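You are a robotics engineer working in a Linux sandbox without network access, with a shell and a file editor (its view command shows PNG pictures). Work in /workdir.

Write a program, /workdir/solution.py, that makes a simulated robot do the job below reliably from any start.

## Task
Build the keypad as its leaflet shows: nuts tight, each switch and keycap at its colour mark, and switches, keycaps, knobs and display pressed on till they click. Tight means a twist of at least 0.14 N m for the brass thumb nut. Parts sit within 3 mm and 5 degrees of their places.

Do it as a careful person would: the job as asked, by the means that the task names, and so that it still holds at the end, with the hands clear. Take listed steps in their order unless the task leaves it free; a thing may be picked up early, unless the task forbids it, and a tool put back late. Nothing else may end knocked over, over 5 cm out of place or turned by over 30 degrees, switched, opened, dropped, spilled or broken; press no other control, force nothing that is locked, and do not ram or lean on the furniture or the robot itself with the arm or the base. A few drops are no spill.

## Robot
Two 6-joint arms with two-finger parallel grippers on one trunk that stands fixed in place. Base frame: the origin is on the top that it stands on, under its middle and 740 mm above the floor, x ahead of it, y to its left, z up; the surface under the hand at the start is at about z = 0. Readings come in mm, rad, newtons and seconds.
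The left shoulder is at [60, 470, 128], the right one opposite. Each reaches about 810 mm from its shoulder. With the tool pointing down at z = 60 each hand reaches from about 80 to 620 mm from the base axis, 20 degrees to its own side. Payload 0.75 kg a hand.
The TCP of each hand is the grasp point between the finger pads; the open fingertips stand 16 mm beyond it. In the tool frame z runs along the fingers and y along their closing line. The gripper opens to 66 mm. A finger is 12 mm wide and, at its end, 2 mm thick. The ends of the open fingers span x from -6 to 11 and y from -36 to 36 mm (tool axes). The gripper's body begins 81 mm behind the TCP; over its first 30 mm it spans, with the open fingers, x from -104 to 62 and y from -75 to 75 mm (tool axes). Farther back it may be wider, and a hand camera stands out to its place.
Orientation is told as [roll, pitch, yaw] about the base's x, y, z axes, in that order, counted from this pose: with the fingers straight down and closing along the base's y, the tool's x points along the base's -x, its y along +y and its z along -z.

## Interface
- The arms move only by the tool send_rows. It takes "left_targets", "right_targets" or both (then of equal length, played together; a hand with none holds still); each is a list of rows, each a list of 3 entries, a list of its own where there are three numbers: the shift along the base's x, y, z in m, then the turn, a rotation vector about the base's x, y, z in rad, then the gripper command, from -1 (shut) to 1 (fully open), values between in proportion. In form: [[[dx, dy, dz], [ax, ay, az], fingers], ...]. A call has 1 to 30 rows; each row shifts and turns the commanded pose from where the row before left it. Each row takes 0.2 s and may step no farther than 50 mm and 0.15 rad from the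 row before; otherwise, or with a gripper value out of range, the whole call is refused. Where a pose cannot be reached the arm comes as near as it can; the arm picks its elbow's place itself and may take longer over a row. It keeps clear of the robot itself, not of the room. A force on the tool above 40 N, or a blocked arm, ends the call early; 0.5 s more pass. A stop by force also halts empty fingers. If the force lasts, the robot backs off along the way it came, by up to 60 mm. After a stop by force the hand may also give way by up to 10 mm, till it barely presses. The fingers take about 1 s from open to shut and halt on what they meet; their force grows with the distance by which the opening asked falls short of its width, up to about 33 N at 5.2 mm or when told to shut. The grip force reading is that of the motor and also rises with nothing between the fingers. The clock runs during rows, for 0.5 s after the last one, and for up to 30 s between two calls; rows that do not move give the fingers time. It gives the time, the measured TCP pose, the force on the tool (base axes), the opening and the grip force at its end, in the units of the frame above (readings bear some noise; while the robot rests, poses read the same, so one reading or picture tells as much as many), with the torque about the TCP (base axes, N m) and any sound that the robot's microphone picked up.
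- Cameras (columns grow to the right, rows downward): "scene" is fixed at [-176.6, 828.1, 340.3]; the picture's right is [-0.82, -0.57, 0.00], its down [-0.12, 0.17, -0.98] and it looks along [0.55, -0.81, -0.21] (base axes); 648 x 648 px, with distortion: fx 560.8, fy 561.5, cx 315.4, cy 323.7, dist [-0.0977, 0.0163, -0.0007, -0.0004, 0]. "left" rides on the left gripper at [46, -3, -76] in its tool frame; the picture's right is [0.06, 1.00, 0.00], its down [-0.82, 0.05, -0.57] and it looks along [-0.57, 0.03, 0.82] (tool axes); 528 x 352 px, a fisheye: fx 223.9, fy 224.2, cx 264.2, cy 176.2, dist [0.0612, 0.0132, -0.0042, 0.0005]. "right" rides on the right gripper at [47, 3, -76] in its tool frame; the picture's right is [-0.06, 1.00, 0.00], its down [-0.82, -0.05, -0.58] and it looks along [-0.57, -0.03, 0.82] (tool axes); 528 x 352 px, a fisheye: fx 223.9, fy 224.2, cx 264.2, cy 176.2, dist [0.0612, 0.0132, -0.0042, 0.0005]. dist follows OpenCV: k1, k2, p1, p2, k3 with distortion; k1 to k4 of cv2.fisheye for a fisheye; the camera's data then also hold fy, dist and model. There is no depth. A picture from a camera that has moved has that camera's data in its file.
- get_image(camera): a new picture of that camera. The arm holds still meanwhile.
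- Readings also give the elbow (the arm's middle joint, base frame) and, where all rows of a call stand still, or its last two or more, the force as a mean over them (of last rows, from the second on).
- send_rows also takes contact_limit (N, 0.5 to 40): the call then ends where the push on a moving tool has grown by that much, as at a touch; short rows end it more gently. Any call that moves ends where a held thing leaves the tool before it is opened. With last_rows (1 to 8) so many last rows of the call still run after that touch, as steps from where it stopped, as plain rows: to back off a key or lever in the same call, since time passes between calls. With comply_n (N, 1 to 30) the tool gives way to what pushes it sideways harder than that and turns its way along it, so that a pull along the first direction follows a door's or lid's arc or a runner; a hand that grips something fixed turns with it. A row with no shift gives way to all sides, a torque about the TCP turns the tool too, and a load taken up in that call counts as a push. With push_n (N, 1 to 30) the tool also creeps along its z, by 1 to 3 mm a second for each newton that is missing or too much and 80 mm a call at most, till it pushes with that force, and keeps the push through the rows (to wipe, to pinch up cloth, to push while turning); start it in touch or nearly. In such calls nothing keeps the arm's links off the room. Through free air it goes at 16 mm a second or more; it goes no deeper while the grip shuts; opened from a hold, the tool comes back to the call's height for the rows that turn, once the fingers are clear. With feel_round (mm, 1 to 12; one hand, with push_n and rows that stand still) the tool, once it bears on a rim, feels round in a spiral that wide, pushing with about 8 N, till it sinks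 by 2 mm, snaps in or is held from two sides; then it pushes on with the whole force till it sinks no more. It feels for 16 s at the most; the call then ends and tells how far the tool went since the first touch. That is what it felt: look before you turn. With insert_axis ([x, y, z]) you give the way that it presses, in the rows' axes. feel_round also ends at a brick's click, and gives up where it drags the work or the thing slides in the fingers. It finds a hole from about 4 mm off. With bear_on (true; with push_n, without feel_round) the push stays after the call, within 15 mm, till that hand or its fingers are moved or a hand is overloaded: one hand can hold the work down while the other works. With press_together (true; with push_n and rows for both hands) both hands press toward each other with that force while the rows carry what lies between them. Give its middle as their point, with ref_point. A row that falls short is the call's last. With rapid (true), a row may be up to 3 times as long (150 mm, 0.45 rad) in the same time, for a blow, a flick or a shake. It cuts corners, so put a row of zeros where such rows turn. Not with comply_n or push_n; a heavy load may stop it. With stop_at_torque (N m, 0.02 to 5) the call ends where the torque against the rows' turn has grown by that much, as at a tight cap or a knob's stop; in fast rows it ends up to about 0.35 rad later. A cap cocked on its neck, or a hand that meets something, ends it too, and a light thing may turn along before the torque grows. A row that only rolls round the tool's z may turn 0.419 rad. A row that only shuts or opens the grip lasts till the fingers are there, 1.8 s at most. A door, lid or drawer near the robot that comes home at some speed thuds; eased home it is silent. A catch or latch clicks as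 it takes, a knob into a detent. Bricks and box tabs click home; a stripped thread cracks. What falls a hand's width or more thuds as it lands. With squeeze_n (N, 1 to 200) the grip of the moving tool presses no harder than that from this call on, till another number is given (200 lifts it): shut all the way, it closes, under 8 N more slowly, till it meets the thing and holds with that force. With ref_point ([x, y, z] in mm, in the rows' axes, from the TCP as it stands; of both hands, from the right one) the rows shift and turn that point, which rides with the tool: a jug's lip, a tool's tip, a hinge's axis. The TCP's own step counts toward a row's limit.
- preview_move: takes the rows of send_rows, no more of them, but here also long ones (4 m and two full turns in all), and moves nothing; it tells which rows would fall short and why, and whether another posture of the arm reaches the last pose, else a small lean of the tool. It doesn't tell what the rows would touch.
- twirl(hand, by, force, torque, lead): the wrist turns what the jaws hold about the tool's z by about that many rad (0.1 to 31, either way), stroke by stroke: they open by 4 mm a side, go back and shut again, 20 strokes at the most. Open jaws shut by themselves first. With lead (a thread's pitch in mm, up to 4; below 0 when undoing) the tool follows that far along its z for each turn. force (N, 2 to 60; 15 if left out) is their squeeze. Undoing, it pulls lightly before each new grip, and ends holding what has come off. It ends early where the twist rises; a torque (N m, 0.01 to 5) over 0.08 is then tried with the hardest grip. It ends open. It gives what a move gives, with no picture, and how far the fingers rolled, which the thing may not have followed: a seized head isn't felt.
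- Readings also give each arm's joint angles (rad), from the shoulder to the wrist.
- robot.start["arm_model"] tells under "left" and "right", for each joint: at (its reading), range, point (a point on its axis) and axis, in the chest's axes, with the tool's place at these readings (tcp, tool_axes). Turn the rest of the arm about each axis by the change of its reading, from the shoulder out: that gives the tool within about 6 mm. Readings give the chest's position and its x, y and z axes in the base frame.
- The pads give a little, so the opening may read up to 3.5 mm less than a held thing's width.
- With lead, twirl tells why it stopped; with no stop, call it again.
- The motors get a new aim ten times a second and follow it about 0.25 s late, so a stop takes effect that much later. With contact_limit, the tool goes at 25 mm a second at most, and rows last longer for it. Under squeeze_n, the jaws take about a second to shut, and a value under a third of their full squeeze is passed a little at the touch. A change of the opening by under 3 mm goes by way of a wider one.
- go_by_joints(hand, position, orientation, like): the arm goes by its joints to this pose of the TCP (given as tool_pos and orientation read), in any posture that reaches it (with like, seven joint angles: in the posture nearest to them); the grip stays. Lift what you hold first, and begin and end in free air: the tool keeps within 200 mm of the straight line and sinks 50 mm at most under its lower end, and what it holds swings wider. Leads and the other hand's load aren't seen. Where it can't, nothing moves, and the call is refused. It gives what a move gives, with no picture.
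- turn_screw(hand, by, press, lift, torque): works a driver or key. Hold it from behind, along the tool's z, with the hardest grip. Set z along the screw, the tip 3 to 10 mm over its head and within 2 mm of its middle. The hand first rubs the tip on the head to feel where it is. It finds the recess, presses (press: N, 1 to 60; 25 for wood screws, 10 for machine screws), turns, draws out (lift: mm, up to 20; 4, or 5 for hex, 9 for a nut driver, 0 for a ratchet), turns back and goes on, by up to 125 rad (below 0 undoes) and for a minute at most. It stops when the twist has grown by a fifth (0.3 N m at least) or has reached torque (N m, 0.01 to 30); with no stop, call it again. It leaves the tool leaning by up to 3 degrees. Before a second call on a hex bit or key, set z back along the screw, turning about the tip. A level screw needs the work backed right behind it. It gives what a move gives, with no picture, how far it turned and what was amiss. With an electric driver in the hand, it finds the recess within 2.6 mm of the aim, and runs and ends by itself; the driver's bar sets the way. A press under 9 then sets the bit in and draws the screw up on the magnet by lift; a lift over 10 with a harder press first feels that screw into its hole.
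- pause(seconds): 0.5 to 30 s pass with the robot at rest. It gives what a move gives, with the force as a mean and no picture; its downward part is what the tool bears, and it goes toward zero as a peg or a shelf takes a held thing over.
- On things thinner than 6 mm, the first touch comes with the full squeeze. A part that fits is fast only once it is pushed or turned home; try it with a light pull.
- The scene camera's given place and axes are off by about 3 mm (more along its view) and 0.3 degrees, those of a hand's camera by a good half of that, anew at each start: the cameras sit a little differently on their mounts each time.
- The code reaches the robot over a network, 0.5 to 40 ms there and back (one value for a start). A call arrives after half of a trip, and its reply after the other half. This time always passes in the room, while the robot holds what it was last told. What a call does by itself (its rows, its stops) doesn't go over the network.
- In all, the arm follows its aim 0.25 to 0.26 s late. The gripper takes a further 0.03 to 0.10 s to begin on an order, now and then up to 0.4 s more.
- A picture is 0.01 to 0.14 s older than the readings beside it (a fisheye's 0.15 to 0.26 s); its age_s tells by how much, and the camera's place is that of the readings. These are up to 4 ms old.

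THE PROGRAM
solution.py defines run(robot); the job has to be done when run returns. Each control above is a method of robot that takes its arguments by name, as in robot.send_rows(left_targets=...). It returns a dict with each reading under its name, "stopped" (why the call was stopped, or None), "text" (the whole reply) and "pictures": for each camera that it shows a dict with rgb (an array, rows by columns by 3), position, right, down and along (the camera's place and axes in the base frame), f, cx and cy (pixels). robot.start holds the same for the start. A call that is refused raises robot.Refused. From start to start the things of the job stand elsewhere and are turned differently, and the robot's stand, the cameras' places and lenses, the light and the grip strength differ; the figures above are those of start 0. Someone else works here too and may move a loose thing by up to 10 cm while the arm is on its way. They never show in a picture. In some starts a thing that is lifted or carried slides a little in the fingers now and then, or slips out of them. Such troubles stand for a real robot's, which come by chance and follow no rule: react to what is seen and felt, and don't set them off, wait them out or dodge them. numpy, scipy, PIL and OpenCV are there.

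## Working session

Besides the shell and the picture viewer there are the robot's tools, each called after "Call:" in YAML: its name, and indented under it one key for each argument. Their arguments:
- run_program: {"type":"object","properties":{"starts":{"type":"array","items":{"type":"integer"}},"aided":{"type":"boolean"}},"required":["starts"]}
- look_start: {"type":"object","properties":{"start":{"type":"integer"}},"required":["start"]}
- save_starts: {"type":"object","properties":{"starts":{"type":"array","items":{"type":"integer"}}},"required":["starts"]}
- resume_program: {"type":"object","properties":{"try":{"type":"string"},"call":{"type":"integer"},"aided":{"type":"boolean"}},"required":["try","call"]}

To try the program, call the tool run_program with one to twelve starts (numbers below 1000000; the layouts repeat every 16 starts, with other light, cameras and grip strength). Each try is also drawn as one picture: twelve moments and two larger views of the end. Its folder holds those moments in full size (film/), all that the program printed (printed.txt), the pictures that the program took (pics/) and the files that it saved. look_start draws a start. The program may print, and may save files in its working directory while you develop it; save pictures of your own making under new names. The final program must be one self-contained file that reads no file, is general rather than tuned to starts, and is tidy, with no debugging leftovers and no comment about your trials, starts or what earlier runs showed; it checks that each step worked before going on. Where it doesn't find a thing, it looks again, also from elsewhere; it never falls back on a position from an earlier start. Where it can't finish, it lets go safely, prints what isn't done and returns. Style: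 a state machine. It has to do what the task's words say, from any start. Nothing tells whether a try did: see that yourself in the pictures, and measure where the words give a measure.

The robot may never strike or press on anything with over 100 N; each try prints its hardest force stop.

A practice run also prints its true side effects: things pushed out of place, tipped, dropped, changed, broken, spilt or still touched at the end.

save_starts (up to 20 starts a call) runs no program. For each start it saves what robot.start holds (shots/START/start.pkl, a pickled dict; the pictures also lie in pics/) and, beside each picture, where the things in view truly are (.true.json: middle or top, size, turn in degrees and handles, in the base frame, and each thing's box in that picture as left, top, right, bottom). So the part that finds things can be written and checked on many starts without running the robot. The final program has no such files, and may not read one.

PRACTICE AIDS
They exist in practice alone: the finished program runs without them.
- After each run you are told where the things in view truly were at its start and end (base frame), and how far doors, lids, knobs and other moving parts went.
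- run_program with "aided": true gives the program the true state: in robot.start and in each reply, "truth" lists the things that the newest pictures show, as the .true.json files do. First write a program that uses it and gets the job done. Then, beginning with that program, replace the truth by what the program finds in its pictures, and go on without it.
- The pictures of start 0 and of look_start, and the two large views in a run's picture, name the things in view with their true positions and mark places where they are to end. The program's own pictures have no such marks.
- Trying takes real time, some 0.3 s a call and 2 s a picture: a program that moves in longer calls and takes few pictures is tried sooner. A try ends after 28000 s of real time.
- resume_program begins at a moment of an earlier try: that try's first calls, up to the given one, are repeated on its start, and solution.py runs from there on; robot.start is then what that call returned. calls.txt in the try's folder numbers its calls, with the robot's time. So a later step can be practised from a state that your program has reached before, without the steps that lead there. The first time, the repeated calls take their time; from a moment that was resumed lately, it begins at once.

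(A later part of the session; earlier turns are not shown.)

```bash
cd /workdir; cat src/m_arm.py; sed -n 1,80p src/o_plan.py
```

```text
# ---------------------------------------------------------------- moving an arm

FULL_OPENING = 66.0
TRAVEL_HEIGHT = 90.0
LONGEST_SPAN = 598.0        # from shoulder to wrist
STIFFNESS = np.array([400.0, 400.0, 180.0, 60.0, 60.0, 10.0])     # of the joints, in N m for each rad
LIGHT_PUSH = 9.5            # in N, for a part that has not yet found its hole
UP = np.array([0, 0, 1.0])
GRIPPER_BODY = np.array([(x, sign * y, -81) for x, y in ((-104, 25), (-25, 75), (25, 75), (62, 25)) for sign in (1, -1)])
SIDE_WALL, LEAFLETS = 615.0, 575.0      # the y and the x that the hand's body has to stay within


class Trouble(Exception):
    """A step did not work out."""


def raised(frame, by):
    return pose(by * UP) @ frame


def reach_of(side, points):
    """How far points lie from a shoulder, seen from above."""
    return np.linalg.norm(np.asarray(points)[..., :2] - SHOULDERS[side][:2], axis=-1)


def outward_at(side, frame):
    return unit(np.r_[frame[:2, 3] - SHOULDERS[side][:2], 0])


def span_of(side, tool):
    return np.linalg.norm(apply(tool, (0, 0, -WRIST_TO_TCP)) - SHOULDERS[side])


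def eased(side, tool, longest=LONGEST_SPAN):
    """The pose, leant outward about the TCP as far as it takes to come within the arm's reach."""
    for _ in range(160):
        if span_of(side, tool) <= longest:
            break
        tool = nudged(tool, np.r_[0, 0, 0, 0.005 * np.cross(outward_at(side, tool), UP)])
    return tool


def line(start, goal, pace):
    """Poses along the straight way from start to goal, pace mm apart at most."""
    step = step_to(start, goal)
    count = int(np.ceil(max(np.linalg.norm(step[:3]) / pace, np.linalg.norm(step[3:]) / 0.1, 1)))
    return [nudged(start, step * k / count) for k in range(1, count + 1)]


def grip_pose(at, yaw=0.0, lean=0.0):
    """The tool pose that has the middle of the fingertips at this point, leaning about their closing line."""
    return hand_down(at, yaw) @ pose(turn=(0, lean, 0)) @ pose((-FINGER_MIDDLE, 0, -FINGERTIP))


def shortfall(room):
    """The cost of too little room: 0 from a room of 1 up, 1 where there is none."""
    return float(np.sum(np.maximum(1 - np.asarray(room), 0) ** 2))


def strain(side, tool):
    """How near a tool pose comes to the arm's limits and to the room: 0 when easy, above 1 when not to be used."""
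    joints = joints_for(side, tool)
    if joints is None:
        return 100.0
    body = apply(tool, GRIPPER_BODY)
    elbow = abs(SHOULDERS[side][1] + 300 * np.sin(joints[1]) * np.sin(joints[0]))
    return shortfall([(LONGEST_SPAN - span_of(side, tool)) / 45, (3.0 - joints[2]) / 0.3, (1.7 - abs(joints[3])) / 0.5,
                      (2.15 - joints[4]) / 0.2, (joints[4] - 0.15) / 0.2, (2.9 - abs(joints[5])) / 0.5,
                      (SIDE_WALL - 15 - elbow) / 40, (SIDE_WALL - np.abs(body[:, 1]).max()) / 30,
                      (body[:, 2].min() - 28) / 15, beside_feet(body).min() / 25, (LEAFLETS - body[:, 0].max()) / 50])


def sweep(side, start, goal, pace):
    """Poses between two poses, along which all joints turn evenly."""
    ends = [joints_for(side, eased(side, frame)) for frame in (start, goal)]
    if any(joints is None for joints in ends):
        raise Trouble(f"the {side} arm does not reach there")

    def poses(count):
        return [chain(side, joints)[0] for joints in np.linspace(*ends, count + 1)]

    coarse = poses(8)
    steps = np.linalg.norm(np.reshape([step_to(a, b) for a, b in zip(coarse, coarse[1:])], (8, 2, 3)), axis=2)
    return poses(int(np.ceil(8 * np.max(steps / (pace, 0.135)) + 1e-6)))[1:]


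def way_out(side, frame):
    """Two poses that lead from near the robot's feet to where the hand can turn freely."""
    drawn_out = pose(outward_at(side, frame) * max(260 - reach_of(side, frame[:3, 3]), 0)) @ frame
    swing = pose(SHOULDERS[side], (0, 0, 0.05 * np.sign(SHOULDERS[side][1]))) @ pose(-SHOULDERS[side])
    swung = drawn_out
    while np.linalg.norm(swung[:2, 3]) < 200:
        swung = swing @ swung
    return [drawn_out, swung]


class Arm:
    """One arm with its camera. Goals are true poses; the calibration turns them into commands."""

    def __init__(self, robot, side):
        self.robot, self.side = robot, side
        self.calibration = Calibration(side)
        self.gains = (1, 1, 1)
        self.reply = robot.start
        self.aim = self.read_pose()     # the commanded pose
        self.sure_of_aim = False
        self.lag = np.zeros(6)          # how far the joints stay behind their aim at the end of a descent
        self.gap = FULL_OPENING
        self.snaps = self.pops = 0      # how often a part has been heard to snap in, and to pop out again

    def reading(self, name):
        return np.array(self.reply[f"{self.side}_{name}"])

    def read_pose(self):
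        frame = hand_down(self.reading("tool_pos"))
        frame[:3, :3] = Rotation.from_euler("xyz", self.reading("orientation")).as_matrix() @ frame[:3, :3]
        return frame

    def true_pose(self):
        return self.calibration.to_true(self.read_pose())

    def to_read(self, goal):
        for longest in (604, 598, 590, 580):
            read = self.calibration.to_read(eased(self.side, goal, longest))
            if read is not None:
                return eased(self.side, read)
        raise Trouble(f"the {self.side} arm does not reach there")

    def listen(self, reply):
        heard = "".join(row for row in reply["text"].splitlines() if row.startswith("heard"))
        self.snaps, self.pops = self.snaps + heard.count("snap"), self.pops + heard.count("pop")
        return reply

    def clicks(self):
        """How many parts have snapped in and have stayed so."""
        return self.snaps - self.pops

    def look(self):
        picture = self.listen(self.robot.get_image(camera=self.side))["pictures"][self.side]
        return View(picture, self.calibration, float(self.reading("opening")), self.gains)

    def rows(self, aims):
        fingers = float(np.clip(2 * self.gap / FULL_OPENING - 1, -1, 1))
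        steps = [step_to(a, b) for a, b in zip([self.aim] + aims, aims)]
        return {f"{self.side}_targets": [[(step[:3] / 1000).tolist(), step[3:].tolist(), fingers] for step in steps]}

    def follow(self, aims, **options):
        """Sends one row for each commanded pose. Returns why the arm stopped early, if it did."""
        for begin in range(0, len(aims), 30):
            batch = [eased(self.side, aim) for aim in aims[begin:begin + 30]]
            self.reply = self.listen(self.robot.send_rows(**self.rows(batch), **options))
            stopped = self.reply["stopped"] or ("out of reach" if "out of reach" in self.reply["text"] else None)
            if stopped:
                self.aim, self.sure_of_aim = self.read_pose(), False
                return stopped
            self.aim = batch[-1]
        return None

    def take_command(self):
        """Makes the commanded pose a known one again; the hand has to be in free air."""
        aim = eased(self.side, raised(self.read_pose(), 10))
        orientation = Rotation.from_matrix((aim @ hand_down((0, 0, 0)))[:3, :3]).as_euler("xyz")
        self.reply = self.listen(self.robot.go_by_joints(
            hand=self.side, position=aim[:3, 3].tolist(), orientation=orientation.tolist(),
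            like=self.reading("joint angles").tolist()))
        self.aim, self.sure_of_aim = aim, True

    def move(self, aims):
        stopped = self.follow(aims)
        if stopped:
            raise Trouble(f"the {self.side} arm was stopped on its way: {stopped}")

    def shift(self, step, pace=20.0, rest=0, **options):
        """Shifts (and turns) the commanded pose in a straight line."""
        aims = line(self.aim, nudged(self.aim, np.r_[step, np.zeros(6 - len(step))]), pace)
        return self.follow(aims + aims[-1:] * rest, **options)

    def rise(self, by, pace=15.0):
        """Lifts the hand into free air."""
        self.shift(by * UP, pace, rest=2)
        if not self.sure_of_aim:
            self.take_command()

    def way_to(self, aim, over, pace):
        """Commanded poses that lead up to the height over, across, and down to the aim."""
        start, end = (eased(self.side, raised(frame, max(over - frame[2, 3], 0))) for frame in (self.aim, aim))
        stops = [start, end]
        if np.linalg.norm(step_to(start, end) / (90, 90, 500, 0.4, 0.4, 0.4)) > 1:
            stops[1:1] = way_out(self.side, start) + way_out(self.side, end)[::-1]
        aims = line(self.aim, start, 25) if start[2, 3] > self.aim[2, 3] + 1 else []
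        for before, after in zip(stops, stops[1:]):
            aims += [] if np.allclose(before, after) else sweep(self.side, before, after, pace)
        return aims + (line(end, aim, 25) if end[2, 3] > aim[2, 3] + 1 else [aim])

    def can_go(self, goal):
        """Whether the way to this pose keeps clear of the robot itself."""
        aims = self.way_to(self.to_read(goal), TRAVEL_HEIGHT, 40.0)
        if beside_feet(np.array(aims)[:, :3, 3]).min() > 150:
            return True
        rows = self.rows(aims[::-(1 + len(aims) // 30)][::-1])
        return "every row is in reach" in self.robot.preview_move(**rows)["text"]

    def go(self, goal, over=TRAVEL_HEIGHT, pace=40.0):
        """Comes to rest at about this pose, crossing at the height over or higher."""
        aims = self.way_to(self.to_read(goal), over, pace)
        self.move(aims + aims[-1:] * 3)

    def land(self, goal, tolerance=0.5, over=0.0, pace=40.0, attempts=4):
        """Comes down onto this pose, and again until it is within tolerance. Returns the step that is left.

        Coming from a leaning, turned pose above, all joints take up their friction the same way each time."""
        read = self.to_read(goal)
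        for attempt in range(attempts):
            aim = nudged(read, self.lag)
            above = nudged(aim, np.r_[32 * UP, 0.05 * outward_at(self.side, read) + 0.03 * UP])
            way = self.way_to(above, over, pace) if over and not attempt else line(self.aim, above, 20)
            self.move(way + [above] * 2 + line(above, raised(aim, 11), 7) + line(raised(aim, 11), aim, 3) + [aim] * 2)
            miss = step_to(self.read_pose(), read)
            self.lag = self.lag + miss * (0.6 if attempt else 1)
            if attempts > 1: log('    land',attempt,(miss*[1,1,1,57,57,57]).round(1))  #dbg
            if np.linalg.norm(miss * (1, 1, 0.25, 30, 30, 60)) < tolerance * (1 + attempt / 4):
                break
        return miss

    def arrive(self, goal, over=TRAVEL_HEIGHT, pace=40.0):
        """Comes down onto a pose in free air at a new place, and learns the joints' lag there."""
        self.lag = np.zeros(6)
        self.land(goal, over=over, pace=pace, attempts=1)

    def sink_to(self, height, beyond=3.0):
        """Lowers the tool to this true height, aiming at most beyond mm deeper. Returns how far above it stays."""
        left = self.true_pose()[2, 3] - height
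        room = left + beyond
        while left > 0.5 and room > 0.3:
            step = min(max(left - 0.7, 0.8), room)
            self.move(line(self.aim, raised(self.aim, -step), 3.0) + [raised(self.aim, -step)])
            room, left = room - step, self.true_pose()[2, 3] - height
        return left

    def set_gap(self, gap, squeeze=200):
        self.gap = min(gap, FULL_OPENING)
        self.follow([self.aim] * 2, squeeze_n=squeeze)

    def holds(self, width):
        return self.gap == 0 and max(width - 4, 2) < self.reading("opening") < width + 2

    def roll(self, by, step=0.41, **options):
        """Turns the tool about its own axis. Returns why it stopped early, if it did."""
        count = int(np.ceil(abs(by) / step))
        aims = [self.aim @ level((0, 0, 0), by * k / count) for k in range(1, count + 1)]
        return self.follow(aims + aims[-1:] * 2, **options)

    def roll_to(self, angle, step=0.41, **options):
        return self.roll(angle - joints_for(self.side, self.aim)[5], step, **options)

    def push(self):
        return float(self.reading("contact_force")[2])

    def twist(self):
        return float(self.reading("torque")[2])

    def feel_down(self, depth, ease=1.0):
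        """Lowers the tool until it bears on something, by this depth at most. Returns whether it does.

        ease is the share of the push that it then takes back."""
        free, top = self.push(), self.read_pose()[2, 3]
        lead = self.aim[2, 3] - top
        while top - self.read_pose()[2, 3] < depth:
            self.move([raised(self.aim, -2.5)] * 3)
            lost = lead - (self.aim[2, 3] - self.read_pose()[2, 3])
            if self.push() - free > 3 and lost > 1 or lost > 8:
                log('    felt after %.1f lost %.1f push %.1f'%(top-self.read_pose()[2,3],lost,self.push()-free))  #dbg
                self.move([raised(self.aim, ease * lost)] * 2)
                return True
        return False

    def press(self, force, depth, clicks, lightly=0.0):
        """Bears straight down until the clicks come to this count, up to this force and depth, and eases off again.

        Over the first mm of the way, as many as lightly tells, it gives only a light push."""
        start, free, top = self.aim, self.push(), self.read_pose()[2, 3]
        joints = joints_for(self.side, start)
        tool, axes, places = chain(self.side, joints)
        # Under a load the soft joints would also push sideways, unless the aim gives way with them.
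        bent = joints - np.cross(axes, tool[:3, 3] - places)[:, 2] / 1000 / STIFFNESS
        give = step_to(start, chain(self.side, bent)[0]) * (1, 1, 0, 1, 1, 1)
        load = 0.0
        seen = []  #dbg
        for sunk in np.arange(2.5, depth + 1.5 * force, 2.5):
            if self.follow([nudged(raised(start, -sunk), 0.45 * max(load - 6, 0) * give)] * 3):
                return
            load, down = self.push() - free, top - self.read_pose()[2, 3]
            seen.append('%.1f/%.0f'%(down,load))  #dbg
            if self.clicks() >= clicks or load > (force if down > lightly else LIGHT_PUSH) or down > depth:
                break
        log('    press lightly %.1f'%lightly,*seen)  #dbg
        self.move(line(self.aim, raised(start, -down), 8.0))

    def feel_round(self, force):
        """Seeks the hole under the part in the hand and pushes the part into it."""
        self.follow([self.aim] * 30, push_n=force, feel_round=3)
        self.aim, self.sure_of_aim = self.read_pose(), False


# ---------------------------------------------------------------- choosing grips and places

# For each kind of part: how high above its underside the fingertips take it; the height of its underside in the
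# case's frame where it first meets its seat, where it has surely found it and where it is home; the hardest push.
Fitting = namedtuple("Fitting", "tips entry found home force")
FITTINGS = {"nut": Fitting(4, STUD_TOP, 20, 16.6, 0), "switch": Fitting(7.5, 16.6, 14.3, 11.6, 16),
            "cap": Fitting(3.5, 26.6, 21.3, 22.6, 14), "display": Fitting(3, 15.6, 13.8, 11.6, 16),
            "knob": Fitting(4, 30.5, 26, 20, 18)}
TIGHT = 0.14            # the twist of a tight nut, in N m
NUT_OFF_MIDDLE = 2.5    # a nut is held nearer to the tool's axis than the middle of the fingertips is
LETTING_GO = 20         # how much wider than a part the fingers open, so that they do not brush it on their way up
STUD_GAP = 34           # how far they open around a stud or the nut on it
# part is the pose of the part, tool that of the tool in the part's frame; direct grips are fit for mounting it.
Grip = namedtuple("Grip", "cost part tool width gap direct")
# end is -1 or 1 along the case, grip the tool's pose in the case's frame, way the poses that the case goes through.
Drag = namedtuple("Drag", "worth side end grip way")


def clearance(points, boxes):
    """How far the points stay from the table and from boxes, each a pose and two corners; below 0 inside."""
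    least = points[:, 2].min()
    for frame, (low, high) in boxes:
        local = (points - frame[:3, 3]) @ frame[:3, :3]
        beyond = np.maximum(low - local, local - high)
        least = min(least, np.min(np.linalg.norm(np.maximum(beyond, 0), axis=1) + np.minimum(beyond.max(axis=1), 0)))
    return least


def finger_ends(gap):
    """Points on the outside of the fingers' ends, in the tool's frame."""
    rings = [(16.2, -1.4, 8.5, 2), (9, -4, 10, 5), (2, -6.5, 11.3, 8), (-10, -11, 13.7, 13.5)]
    return np.array([(x, sign * (gap / 2 + y), z) for z, back, front, thick in rings
                     for x in np.linspace(back, front, 3) for y in (0, thick) for sign in (1, -1)])


def crowding(tool, gap, boxes):
    """The cost of the fingers and the gripper's body coming near to other things."""
    return shortfall([clearance(apply(tool, finger_ends(gap)), boxes) / 2.2, clearance(apply(tool, GRIPPER_BODY), boxes) / 12])


def grips(side, kind, frame, boxes):
    """The ways to take hold of a small part, the best first."""
    shape, options = SHAPES[kind], []
    if not shape.period and tilt_of(frame) > 0.1:
        frame = frame @ level((0, 0, 0), np.arctan2(-frame[2, 0], frame[2, 1]))
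    for quarter in np.arange(0, 3.99, 1 if shape.period else 1 / 3):
        lengthwise = kind == "display" and quarter % 2 == 1
        part = frame @ level((0, 0, 0), (quarter - lengthwise) * np.pi / 2)
        width = shape.size[0 if lengthwise else 1]
        tools = [(grip_pose(shape.middle, lengthwise * np.pi / 2, lean) @ pose((0, 0, depth)), 1 + abs(lean) - depth / 8, False)
                 for lean in np.radians(range(-150, 151, 10)) for depth in (3, 1, -1)]
        if tilt_of(frame) < 0.12 and lengthwise == (kind == "display"):
            tool = grip_pose(FITTINGS[kind].tips * UP, lengthwise * np.pi / 2)
            tools.append((tool @ pose((NUT_OFF_MIDDLE * (kind == "nut"), 0, 0)), 0, True))
        for tool, cost, direct in tools:
            if (part @ tool)[2, 2] < -0.6:
                cost += 2 * strain(side, part @ tool) + 2 * abs((part @ tool)[2, 1])
                options += [Grip(cost + crowding(part @ tool, width + room, boxes) + extra, part, tool, width, width + room, direct)
                            for room, extra in ((15, 0), (7, 0.4)) if cost < 6]
    return sorted(options, key=first)


def setting_down(side, kind, held, at, boxes):
    """The tool pose that sets a held part down on this point as nearly upright as the arm can."""
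    options = []
    for yaw, lean in product(np.arange(12) * np.pi / 6, np.arange(-0.85, 0.66, 0.05)):
        tool = grip_pose(at, yaw, lean)
        lowest = min(SHAPES[kind].lowest(tool @ held), apply(tool, finger_ends(20))[:, 2].min())
        tool = raised(tool, at[2] - lowest)
        cost = 3 * tilt_of(tool @ held) + strain(side, tool) + strain(side, raised(tool, 60))
        options.append((cost + shortfall([clearance(apply(tool, GRIPPER_BODY), boxes) / 15]), tool))
    return min(options, key=first)[1]


def board_grips():
    """The tool poses that hold a board by its long edges, with the nearer hole in the camera's view."""
    return [grip_pose((-32 * np.cos(yaw), 0, -1.5), yaw) for yaw in (0, np.pi)]
```

```bash
cd /workdir; cat tmp/lg.py | head -40; cat tmp/f.sh tmp/k.sh; cat tmp/pp.py; for s in 51 59 61 62 63 58 53; do echo == $s; grep -n "TROUBLE\|slipped" runs/029_start$s/log.txt | cut -c1-110 | head -24; done
```

```text
import sys,glob,re
run=sys.argv[1]
for f in sorted(glob.glob(f'/workdir/runs/{run}_start*/log.txt'),key=lambda f:int(f.split('start')[1].split('/')[0])):
    L=open(f).read().split('\n');st=f.split('start')[1].split('/')[0];out=[];state='';n=0;tr=[]
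    for l in L:
        m=re.match(r'(\w+) (.*) #(\d+) t=(\d+) cpu=(\d+) wall=(\d+)',l)
        if m: state,n,last=m[1],m[3],m
        if l.startswith('TROUBLE'): tr.append(f'#{n} {state}: {l[8:95]}')
        if l.startswith('DONE'): w=l.split();out+=[' '.join(w[1:-2])+':'+w[-1]] if w[-1]!='0' else []
        if l.startswith(('not done','Traceback')) or 'Error' in l or 'slipped' in l or 'pop' in l and l.startswith('  #'): tr.append(f'#{n} '+l[:150])
    print(f'== {st}: done {sum(l.startswith("DONE") for l in L)} t={last[4]} cpu={last[5]} wall={last[6]} retries {out}')
    lim=int(sys.argv[2]) if len(sys.argv)>2 else 6
    for t in tr[:lim]+(['... %d'%len(tr)]+tr[-1:] if len(tr)>lim else []): print('    ',t)
f () 
{ 
    awk -v a=$2 -v b=$3 '/^[a-z_]+ .* #[0-9]+ t=/{match($0,/#[0-9]+/);n=substr($0,RSTART+1,RLENGTH-1)+0} n>=a&&n<=b' runs/$1/log.txt | grep -v "^trouble in\|^recover\|preview_move" | cut -c1-${4:-170}
}
k(){ run=$1; pat=$2; g=$3; for d in runs/${run}_start*; do echo == ${d#*start}; awk -v p="$pat" '/^[a-z_]+ .* #[0-9]+ t=/{on=($0 ~ p)} on' $d/log.txt | grep -E "$g" | grep -vE "^[a-z_]+ .* #[0-9]+ t=|^trouble" | sed 's/send_rows//; s/(right hand)//; s/the commanded pose is now.*//' | cut -c1-${4:-150}; done; }
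import sys,re
for s in sys.argv[2:]:
    print('==',s);cur=[]
    def flush():
        if cur and re.search(sys.argv[1],cur[0]):
            o=[re.sub(r' cpu.*','',cur[0])]
            for l in cur[1:]:
                if 'heard' in l or 'stopped' in l: o.append(re.sub(r' *send_rows +\| (heard: )?',':',l.strip())[:40])
                elif 'press lightly' in l: o.append('['+' '.join(l.split()[3:][-5:])+']')
                elif re.match(r'  (pressed|top press|felt round)',l): o.append(re.sub(r' +',' ',l.strip()))
            print(' '.join(o).replace('press_from_above','TOP').replace('press_part ',''))
    for l in open(f'/workdir/runs/{s}/log.txt'):
        if re.match(r'[a-z_]+ .* t=',l): flush();cur=[l.strip()]
        else: cur.append(l)
    flush()
== 51
230:TROUBLE the brass nut is not home 
236:TROUBLE the brass nut is not where it had been 
294:TROUBLE the brass nut is not home 
300:TROUBLE the brass nut is not where it had been 
318:TROUBLE the right arm was stopped on its way: stopped in row 1 (right hand): the held thing left the tool;
322:the brass nut slipped out of the fingers
337:TROUBLE the brass nut had to be searched for anew 
351:TROUBLE the brass nut had to be searched for anew 
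363:TROUBLE the brass nut had to be searched for anew 
405:TROUBLE the right arm was stopped on its way: stopped in row 16 (right hand): the held thing left the tool
409:the brown switch slipped out of the fingers
552:TROUBLE the yellow switch did not go in 
596:TROUBLE the yellow switch did not go in 
638:TROUBLE the yellow switch did not go in 
682:TROUBLE the yellow switch did not go in 
729:TROUBLE the yellow switch did not go in 
803:TROUBLE the right arm was stopped on its way: stopped in row 8 (right hand): the held thing left the tool;
807:the blue cap slipped out of the fingers
912:TROUBLE the right arm was stopped on its way: stopped in row 17 (right hand): the held thing left the tool
916:the green cap slipped out of the fingers
941:TROUBLE the green cap did not go in 
959:TROUBLE the green cap did not go in 
== 59
207:TROUBLE the brass nut is not home 
214:TROUBLE the brass nut is not where it had been 
294:TROUBLE the brass nut had to be searched for anew 
363:TROUBLE the case was not where it had been 
721:TROUBLE the white cap did not go in 
746:TROUBLE the white cap did not go in 
765:TROUBLE the right arm was stopped on its way: stopped in row 9 (right hand): the held thing left the tool;
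769:the white cap slipped out of the fingers
789:TROUBLE the case was not where it had been 
840:TROUBLE the case was not where it had been 
973:TROUBLE the case was not where it had been 
1041:TROUBLE the case was not where it had been 
1093:TROUBLE the green switch is not home 
== 61
81:TROUBLE the left arm was stopped on its way: stopped in row 3 (left hand): the held thing left the tool; th
85:the switch plate slipped out of the fingers
332:TROUBLE there is no way to take hold of the blue switch 
356:TROUBLE there is no way to take hold of the blue switch 
380:TROUBLE there is no way to take hold of the blue switch 
404:TROUBLE there is no way to take hold of the blue switch 
428:TROUBLE there is no way to take hold of the blue switch 
452:TROUBLE there is no way to take hold of the blue switch 
476:TROUBLE there is no way to take hold of the blue switch 
500:TROUBLE there is no way to take hold of the blue switch 
524:TROUBLE there is no way to take hold of the blue switch 
644:TROUBLE the right arm was stopped on its way: stopped in row 1 (right hand): the held thing left the tool;
648:the brown cap slipped out of the fingers
== 62
52:TROUBLE the fingers missed the circuit board 
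72:TROUBLE the left arm was stopped on its way: stopped in row 4 (left hand): the held thing left the tool; th
76:the circuit board slipped out of the fingers
100:TROUBLE the fingers missed the circuit board 
115:TROUBLE the fingers missed the circuit board 
134:TROUBLE the left arm was stopped on its way: stopped in row 5 (left hand): the held thing left the tool; t
138:the circuit board slipped out of the fingers
167:TROUBLE the left arm was stopped on its way: stopped in row 3 (left hand): the held thing left the tool; t
171:the circuit board slipped out of the fingers
== 63
307:TROUBLE the case was not where it had been 
445:TROUBLE the brown cap is not where it had been 
859:TROUBLE the case was not where it had been 
871:TROUBLE the case was not where it had been 
884:TROUBLE the case was not where it had been 
966:TROUBLE the green cap is not home 
989:TROUBLE the case was not where it had been 
999:TROUBLE the yellow cap is not home 
1023:TROUBLE the right arm was stopped on its way: stopped in row 5 (right hand): the held thing left the tool
1046:TROUBLE the white cap is not home 
1056:TROUBLE the white switch is not home 
1068:TROUBLE the blue cap is not home 
1078:TROUBLE the blue switch is not home 
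== 58
771:TROUBLE the grey knob is not where it had been 
793:TROUBLE the grey knob had to be searched for anew 
800:TROUBLE the grey knob is not where it had been 
806:TROUBLE the grey knob is not where it had been 
826:TROUBLE the grey knob had to be searched for anew 
846:TROUBLE the grey knob is not where it had been 
866:TROUBLE the grey knob had to be searched for anew 
875:TROUBLE the case was not where it had been 
916:TROUBLE the yellow switch is not home 
926:TROUBLE the white cap is not home 
949:TROUBLE the blue cap is not home 
959:TROUBLE the blue switch is not home 
969:TROUBLE the white switch is not home 
1015:TROUBLE the brown cap is not home 
1026:TROUBLE the brown switch is not home 
== 53
64:TROUBLE the damper did not go over the studs 
296:TROUBLE the right arm was stopped on its way: stopped in row 11 (right hand): the held thing left the tool
300:the blue switch slipped out of the fingers
368:TROUBLE the fingers missed the green switch 
379:TROUBLE the green switch is not where it had been 
424:TROUBLE the yellow switch is no longer in the hand 
428:the yellow switch slipped out of the fingers
439:TROUBLE the yellow switch is not where it had been 
448:TROUBLE the yellow switch had to be searched for anew 
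622:TROUBLE the right arm was stopped on its way: stopped in row 23 (right hand): the held thing left the tool
626:the white cap slipped out of the fingers
664:TROUBLE the white cap did not go in 
682:TROUBLE the white cap did not go in 
701:TROUBLE the fingers missed the white cap 
```

```bash
cd /workdir; sed -n 195,365p runs/029_start51/log.txt | grep -v "^trouble in\|^recover\|preview_move\|    land" | cut -c1-190
```

```text
    regrip off [2.7 1.7 4.2] op 18.7
    twists [0.14 0.17 0.21] idle 0.04
DONE brass nut failures 0
  awkward 0.11 goal None None
find_part brass nut #384 t=762 cpu=110 wall=1270
  inspect ('nut', 'brass') [ 428. -196.   14.] [386] {'capyel': 0.64, 'nutbra': 1.01} [ 428.4 -196.2    8. ] [0. 0. 0.]
pick_part brass nut #386 t=765 cpu=110 wall=1275
  grip cost 0.00 direct True gap 34.302231959039275 [ 428.9 -195.4   28.2] [ 0.  0. 60.]
  pre #388 [ 427.4 -197.     8. ] [ 0.  0. 60.] 1.01
  pre #390 [ 427.4 -197.     8. ] [ 0.  0. 60.] 0.94
  shut 18.1 off [-0.25 -0.21 -0.69 -0.   -0.   -0.  ]
check_hold brass nut #395 t=785 cpu=113 wall=1298
  hold #397 loose [-1.6 -0.1  3.2 -0.   4.2 -0. ] 0.72 taken [-2.6 -0.2  3.8] 0.72 at [-1.9 -0.2 23.3]
    gain 0.12
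align_part brass nut #397 t=789 cpu=114 wall=1306
  case #399 [315.3 -10.1   8.2] [ -0.1  -0.  -27.4] by [-1.   0.6 -0.4] 0.91 0.61 [129  14] [137  18] newest 0.91
  case #401 [315.3 -10.4   8.1] [ -0.1  -0.  -27.3] by [ 0.1 -0.3 -0.1] 0.94 0.80 [267  47] [279  54] newest 0.95
  hover miss [ 0.5  0.5  1.9 -0.   0.2 -0. ]
start_nut brass nut #405 t=809 cpu=115 wall=1333
    felt after 6.3 lost 3.7 push 3.5
  on stud [-0.5 -0.6  3.2]
run_nut_down brass nut #411 t=816 cpu=115 wall=1343
    regrip off [ 2.3 -1.5 -4.7] op 4.3
check_part brass nut #418 t=828 cpu=115 wall=1358
  case #421 [315.6 -10.7   8.2] [ -0.1  -0.  -27.4] by [ 0.4 -0.1  0.1] 0.90 0.86 [142  36] [152  37] newest 0.90
  on seat 0.33 [0.7 5.5] None
  case #424 [315.6  -9.8   8.2] [ -0.    0.  -27.6] by [-0.4  0.8 -0. ] 0.90 0.63 [260  57] [285  86] newest 0.89
  on seat 0.38 [4.3 1.8] None
take_back brass nut #424 t=843 cpu=115 wall=1373
TROUBLE the brass nut is not home 
  awkward 0.11 goal None None
find_part brass nut #425 t=845 cpu=115 wall=1374
  inspect ('nut', 'brass') [376. -58.  31.] [427, 430] {'capwhi': 0.57, 'knogre': 0.55} 
TROUBLE the brass nut is not where it had been 
  awkward 0.11 goal None None
find_part brass nut #438 t=879 cpu=123 wall=1416
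  inspect ('nut', 'brass') [ 301. -130.   16.] [440, 442] {'capyel': 0.48, 'nutbra': 0.84} [ 305.6 -134.    16.7] [  92.5   -8.6 -132.7]
pick_part brass nut #442 t=887 cpu=126 wall=1428
  grip cost 1.50 direct False gap 34.302231959039275 [ 296.1 -125.3   30.2] [  0.  -42.5 -42.3]
  pre #444 [ 305.7 -133.8   17.5] [ 115.9  -86.9 -158.5] 0.99
  pre #446 [ 305.8 -133.7   17.7] [ 105.9  -85.2 -148.6] 1.00
  shut 18.8 off [-0.66  0.96  0.63  0.    0.   -0.  ]
set_part_down brass nut #452 t=910 cpu=129 wall=1459
  hold #454 loose [-1.9 -0.1  2.1 -0.  -1.7  0. ] 0.84 taken [-0.7 -0.1  0. ] 0.80 at [-2.9 -0.1 18. ]
    gain 0.05
  set down [ 346.5 -166.1    9.7] [  0.  -18.4   0. ] tool [ 353.5 -166.    26.6] [ 0.  31.5  0. ]
    felt after 10.8 lost 1.7 push 5.5
  awkward 0.11 goal None None
find_part brass nut #464 t=935 cpu=131 wall=1497
  inspect ('nut', 'brass') [ 346. -165.   12.] [466, 468] {'capyel': 0.68, 'nutbra': 1.07} [ 346.1 -164.8    5.5] [-0.7 -0.5  0. ]
pick_part brass nut #468 t=943 cpu=134 wall=1512
  grip cost 0.00 direct True gap 34.302231959039275 [ 347.1 -164.8   28.2] [0. 0. 0.]
  pre #471 [ 344.8 -164.9    8. ] [0. 0. 0.] 1.06
  pre #475 [ 345.  -164.7    8. ] [0. 0. 0.] 1.03
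  shut 18.8 off [-0.37  0.14 -1.72 -0.   -0.    0.  ]
check_hold brass nut #482 t=979 cpu=137 wall=1556
  hold #484 loose [-1.5 -0.2  3.2 -0.1  4.  -0.1] 0.74 taken [-2.4 -0.2  3.7] 0.74 at [-1.8 -0.2 22.2]
    gain 0.11
align_part brass nut #484 t=982 cpu=138 wall=1561
  case #486 [315.3 -10.3   8.2] [ -0.   -0.  -27.5] by [ 0.  -0.6 -0.1] 0.88 0.39 [121   7] [132  13] newest 0.88
  case #488 [315.6 -10.4   8.2] [ -0.2  -0.  -27.5] by [0.3 0.  0.1] 0.95 0.72 [265  38] [273  48] newest 0.95
  hover miss [ 0.5 -0.5 -0.9  0.1  0.2 -0. ]
  hover miss [-0.1 -0.3 -0.2 -0.1  0.1 -0. ]
start_nut brass nut #493 t=1005 cpu=139 wall=1596
    felt after 8.6 lost 1.4 push 5.9
  on stud [-0.2  0.5  3. ]
run_nut_down brass nut #499 t=1012 cpu=139 wall=1607
    regrip off [ 2.3 -3.4 -3.1] op 13.0
check_part brass nut #506 t=1024 cpu=139 wall=1624
  case #509 [315.9 -10.5   8. ] [ -0.1  -0.  -27.5] by [ 0.3  0.1 -0.2] 0.89 0.79 [136  34] [148  38] newest 0.90
  on seat 0.27 [-6.2 -5.4] brass
  case #512 [315.6 -10.1   8.6] [  0.    0.  -27.6] by [-0.5  0.3  0.7] 0.87 0.58 [249  51] [281  83] newest 0.87
  on seat 0.28 [4.7 1.9] brass
take_back brass nut #512 t=1039 cpu=139 wall=1645
TROUBLE the brass nut is not home 
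  awkward 0.10 goal None None
find_part brass nut #513 t=1040 cpu=139 wall=1646
  inspect ('nut', 'brass') [376. -59.  32.] [515, 518] {'nutbra': 0.4} [362.1 -57.   40.3] [179.1  -0.1  -4.2]
TROUBLE the brass nut is not where it had been 
  awkward 0.10 goal None None
find_part brass nut #526 t=1078 cpu=150 wall=1697
  inspect ('nut', 'brass') [ 231. -143.   16.] [528] {'swibro': 0.95, 'capbro': 0.63, 'nutbra': 0.56} [ 229.7 -145.2    8. ] [0. 0. 0.]
find_part brass nut #528 t=1081 cpu=151 wall=1702
  inspect ('nut', 'brass') [363. -60.  29.] [530, 532] {'capyel': 0.49, 'nutbra': 0.67} [370.3 -53.5  35.2] [ 91.2 -19.5 -61.6]
pick_part brass nut #532 t=1089 cpu=155 wall=1721
  grip cost 1.50 direct False gap 34.302231959039275 [359.3 -59.6  47.3] [  0.  -41.1  28.8]
  pre #535 [370.8 -53.8  36.5] [103.8 -86.6 -75.4] 0.94
  pre #537 [370.8 -53.6  36.3] [114.1 -84.6 -86.3] 0.93
  shut 18.7 off [-1.97 -1.37 -0.54 -0.   -0.01  0.  ]
set_part_down brass nut #542 t=1116 cpu=158 wall=1757
  #543 send_rows  | stopped in row 1 (right hand): the held thing left the tool; the commanded pose is now the measured one
TROUBLE the right arm was stopped on its way: stopped in row 1 (right hand): the held thing left the tool; the commanded pose is now the measured one 
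lose_part brass nut #545 t=1121 cpu=160 wall=1764
the brass nut slipped out of the fingers
  awkward 0.10 goal None None
find_part brass nut #553 t=1139 cpu=170 wall=1804
  inspect ('nut', 'brass') [ 231. -143.   16.] [555] {'swibro': 1.05, 'capbro': 0.65, 'nutbra': 0.63} [ 230.9 -142.1    8. ] [0. 0. 0.]
find_part brass nut #555 t=1152 cpu=171 wall=1815
  inspect ('nut', 'brass') [ 242. -187.   16.] [557] {'swiyel': 1.08, 'capyel': 0.76, 'nutbra': 0.7} [ 241.8 -186.5    8. ] [0. 0. 0.]
find_part brass nut #557 t=1155 cpu=171 wall=1820
  inspect ('nut', 'brass') [ 312. -434.   12.] [559, 561] {'capyel': 0.46, 'nutbra': 0.29} [ 313.1 -435.1   11.1] [ 107.2   -0.1 -178.6]
find_part brass nut #561 t=1166 cpu=176 wall=1837
  inspect ('nut', 'brass') [ 415. -433.   12.] [563, 565] {'capbro': 0.42, 'nutbra': 0.27} [ 423.6 -433.6   10.7] [104.   -0.1 176.6]
find_part brass nut #565 t=1178 cpu=180 wall=1854
  inspect ('nut', 'brass') [ 348. -435.   12.] [567, 569] {'nutbra': 0.29} [ 347.4 -433.6    9.7] [-171.3    1.7    1.8]
find_part brass nut #569 t=1191 cpu=184 wall=1872
  inspect ('nut', 'brass') [ 330. -352.   13.] [571] {'capbro': 1.04, 'nutbra': 0.78} [ 330.5 -356.4    8. ] [0. 0. 0.]
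find_part brass nut #571 t=1197 cpu=185 wall=1879
TROUBLE the brass nut had to be searched for anew 
  awkward 0.10 goal None None
find_part brass nut #604 t=1268 cpu=209 wall=1983
  inspect ('nut', 'brass') [360. -57.  34.] [607, 610] {'capyel': 0.43, 'nutbra': 0.42} [356.4 -64.8  30.3] [  42.5  -15.1 -157.9]
find_part brass nut #610 t=1281 cpu=212 wall=2001
  inspect ('nut', 'brass') [316. -36.  31.] [612, 614] {'capwhi': 0.68} 
find_part brass nut #614 t=1291 cpu=214 wall=2015
  inspect ('nut', 'brass') [ 414. -434.   12.] [616, 618] {'capbro': 0.5, 'nutbra': 0.32} [ 423.6 -433.5   17.1] [-176.3   -3.1    0.1]
find_part brass nut #618 t=1303 cpu=218 wall=2032
  inspect ('nut', 'brass') [ 242. -187.   16.] [621] {'swiyel': 1.01, 'capyel': 0.75, 'nutbra': 0.6} [ 243.5 -187.6    8. ] [0. 0. 0.]
find_part brass nut #621 t=1317 cpu=219 wall=2044
TROUBLE the brass nut had to be searched for anew 
  awkward 0.10 goal None None
find_part brass nut #654 t=1386 cpu=238 wall=2146
  inspect ('nut', 'brass') [361. -57.  34.] [657, 660] {'capwhi': 0.55, 'nutbra': 0.4} [354.7 -64.9  30. ] [ 44.5   6.7 169.8]
find_part brass nut #660 t=1398 cpu=242 wall=2164
  inspect ('nut', 'brass') [ 414. -433.   12.] [662, 664] {'capbro': 0.51, 'nutbra': 0.29} [ 430.2 -435.9   17.2] [-171.9   -0.6    1.5]
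find_part brass nut #664 t=1412 cpu=245 wall=2186
  inspect ('nut', 'brass') [ 242. -188.   16.] [666] {'swiyel': 1.07, 'capyel': 0.74, 'nutbra': 0.66} [ 241.1 -187.1    8. ] [0. 0. 0.]
find_part brass nut #666 t=1418 cpu=246 wall=2197
TROUBLE the brass nut had to be searched for anew 
```

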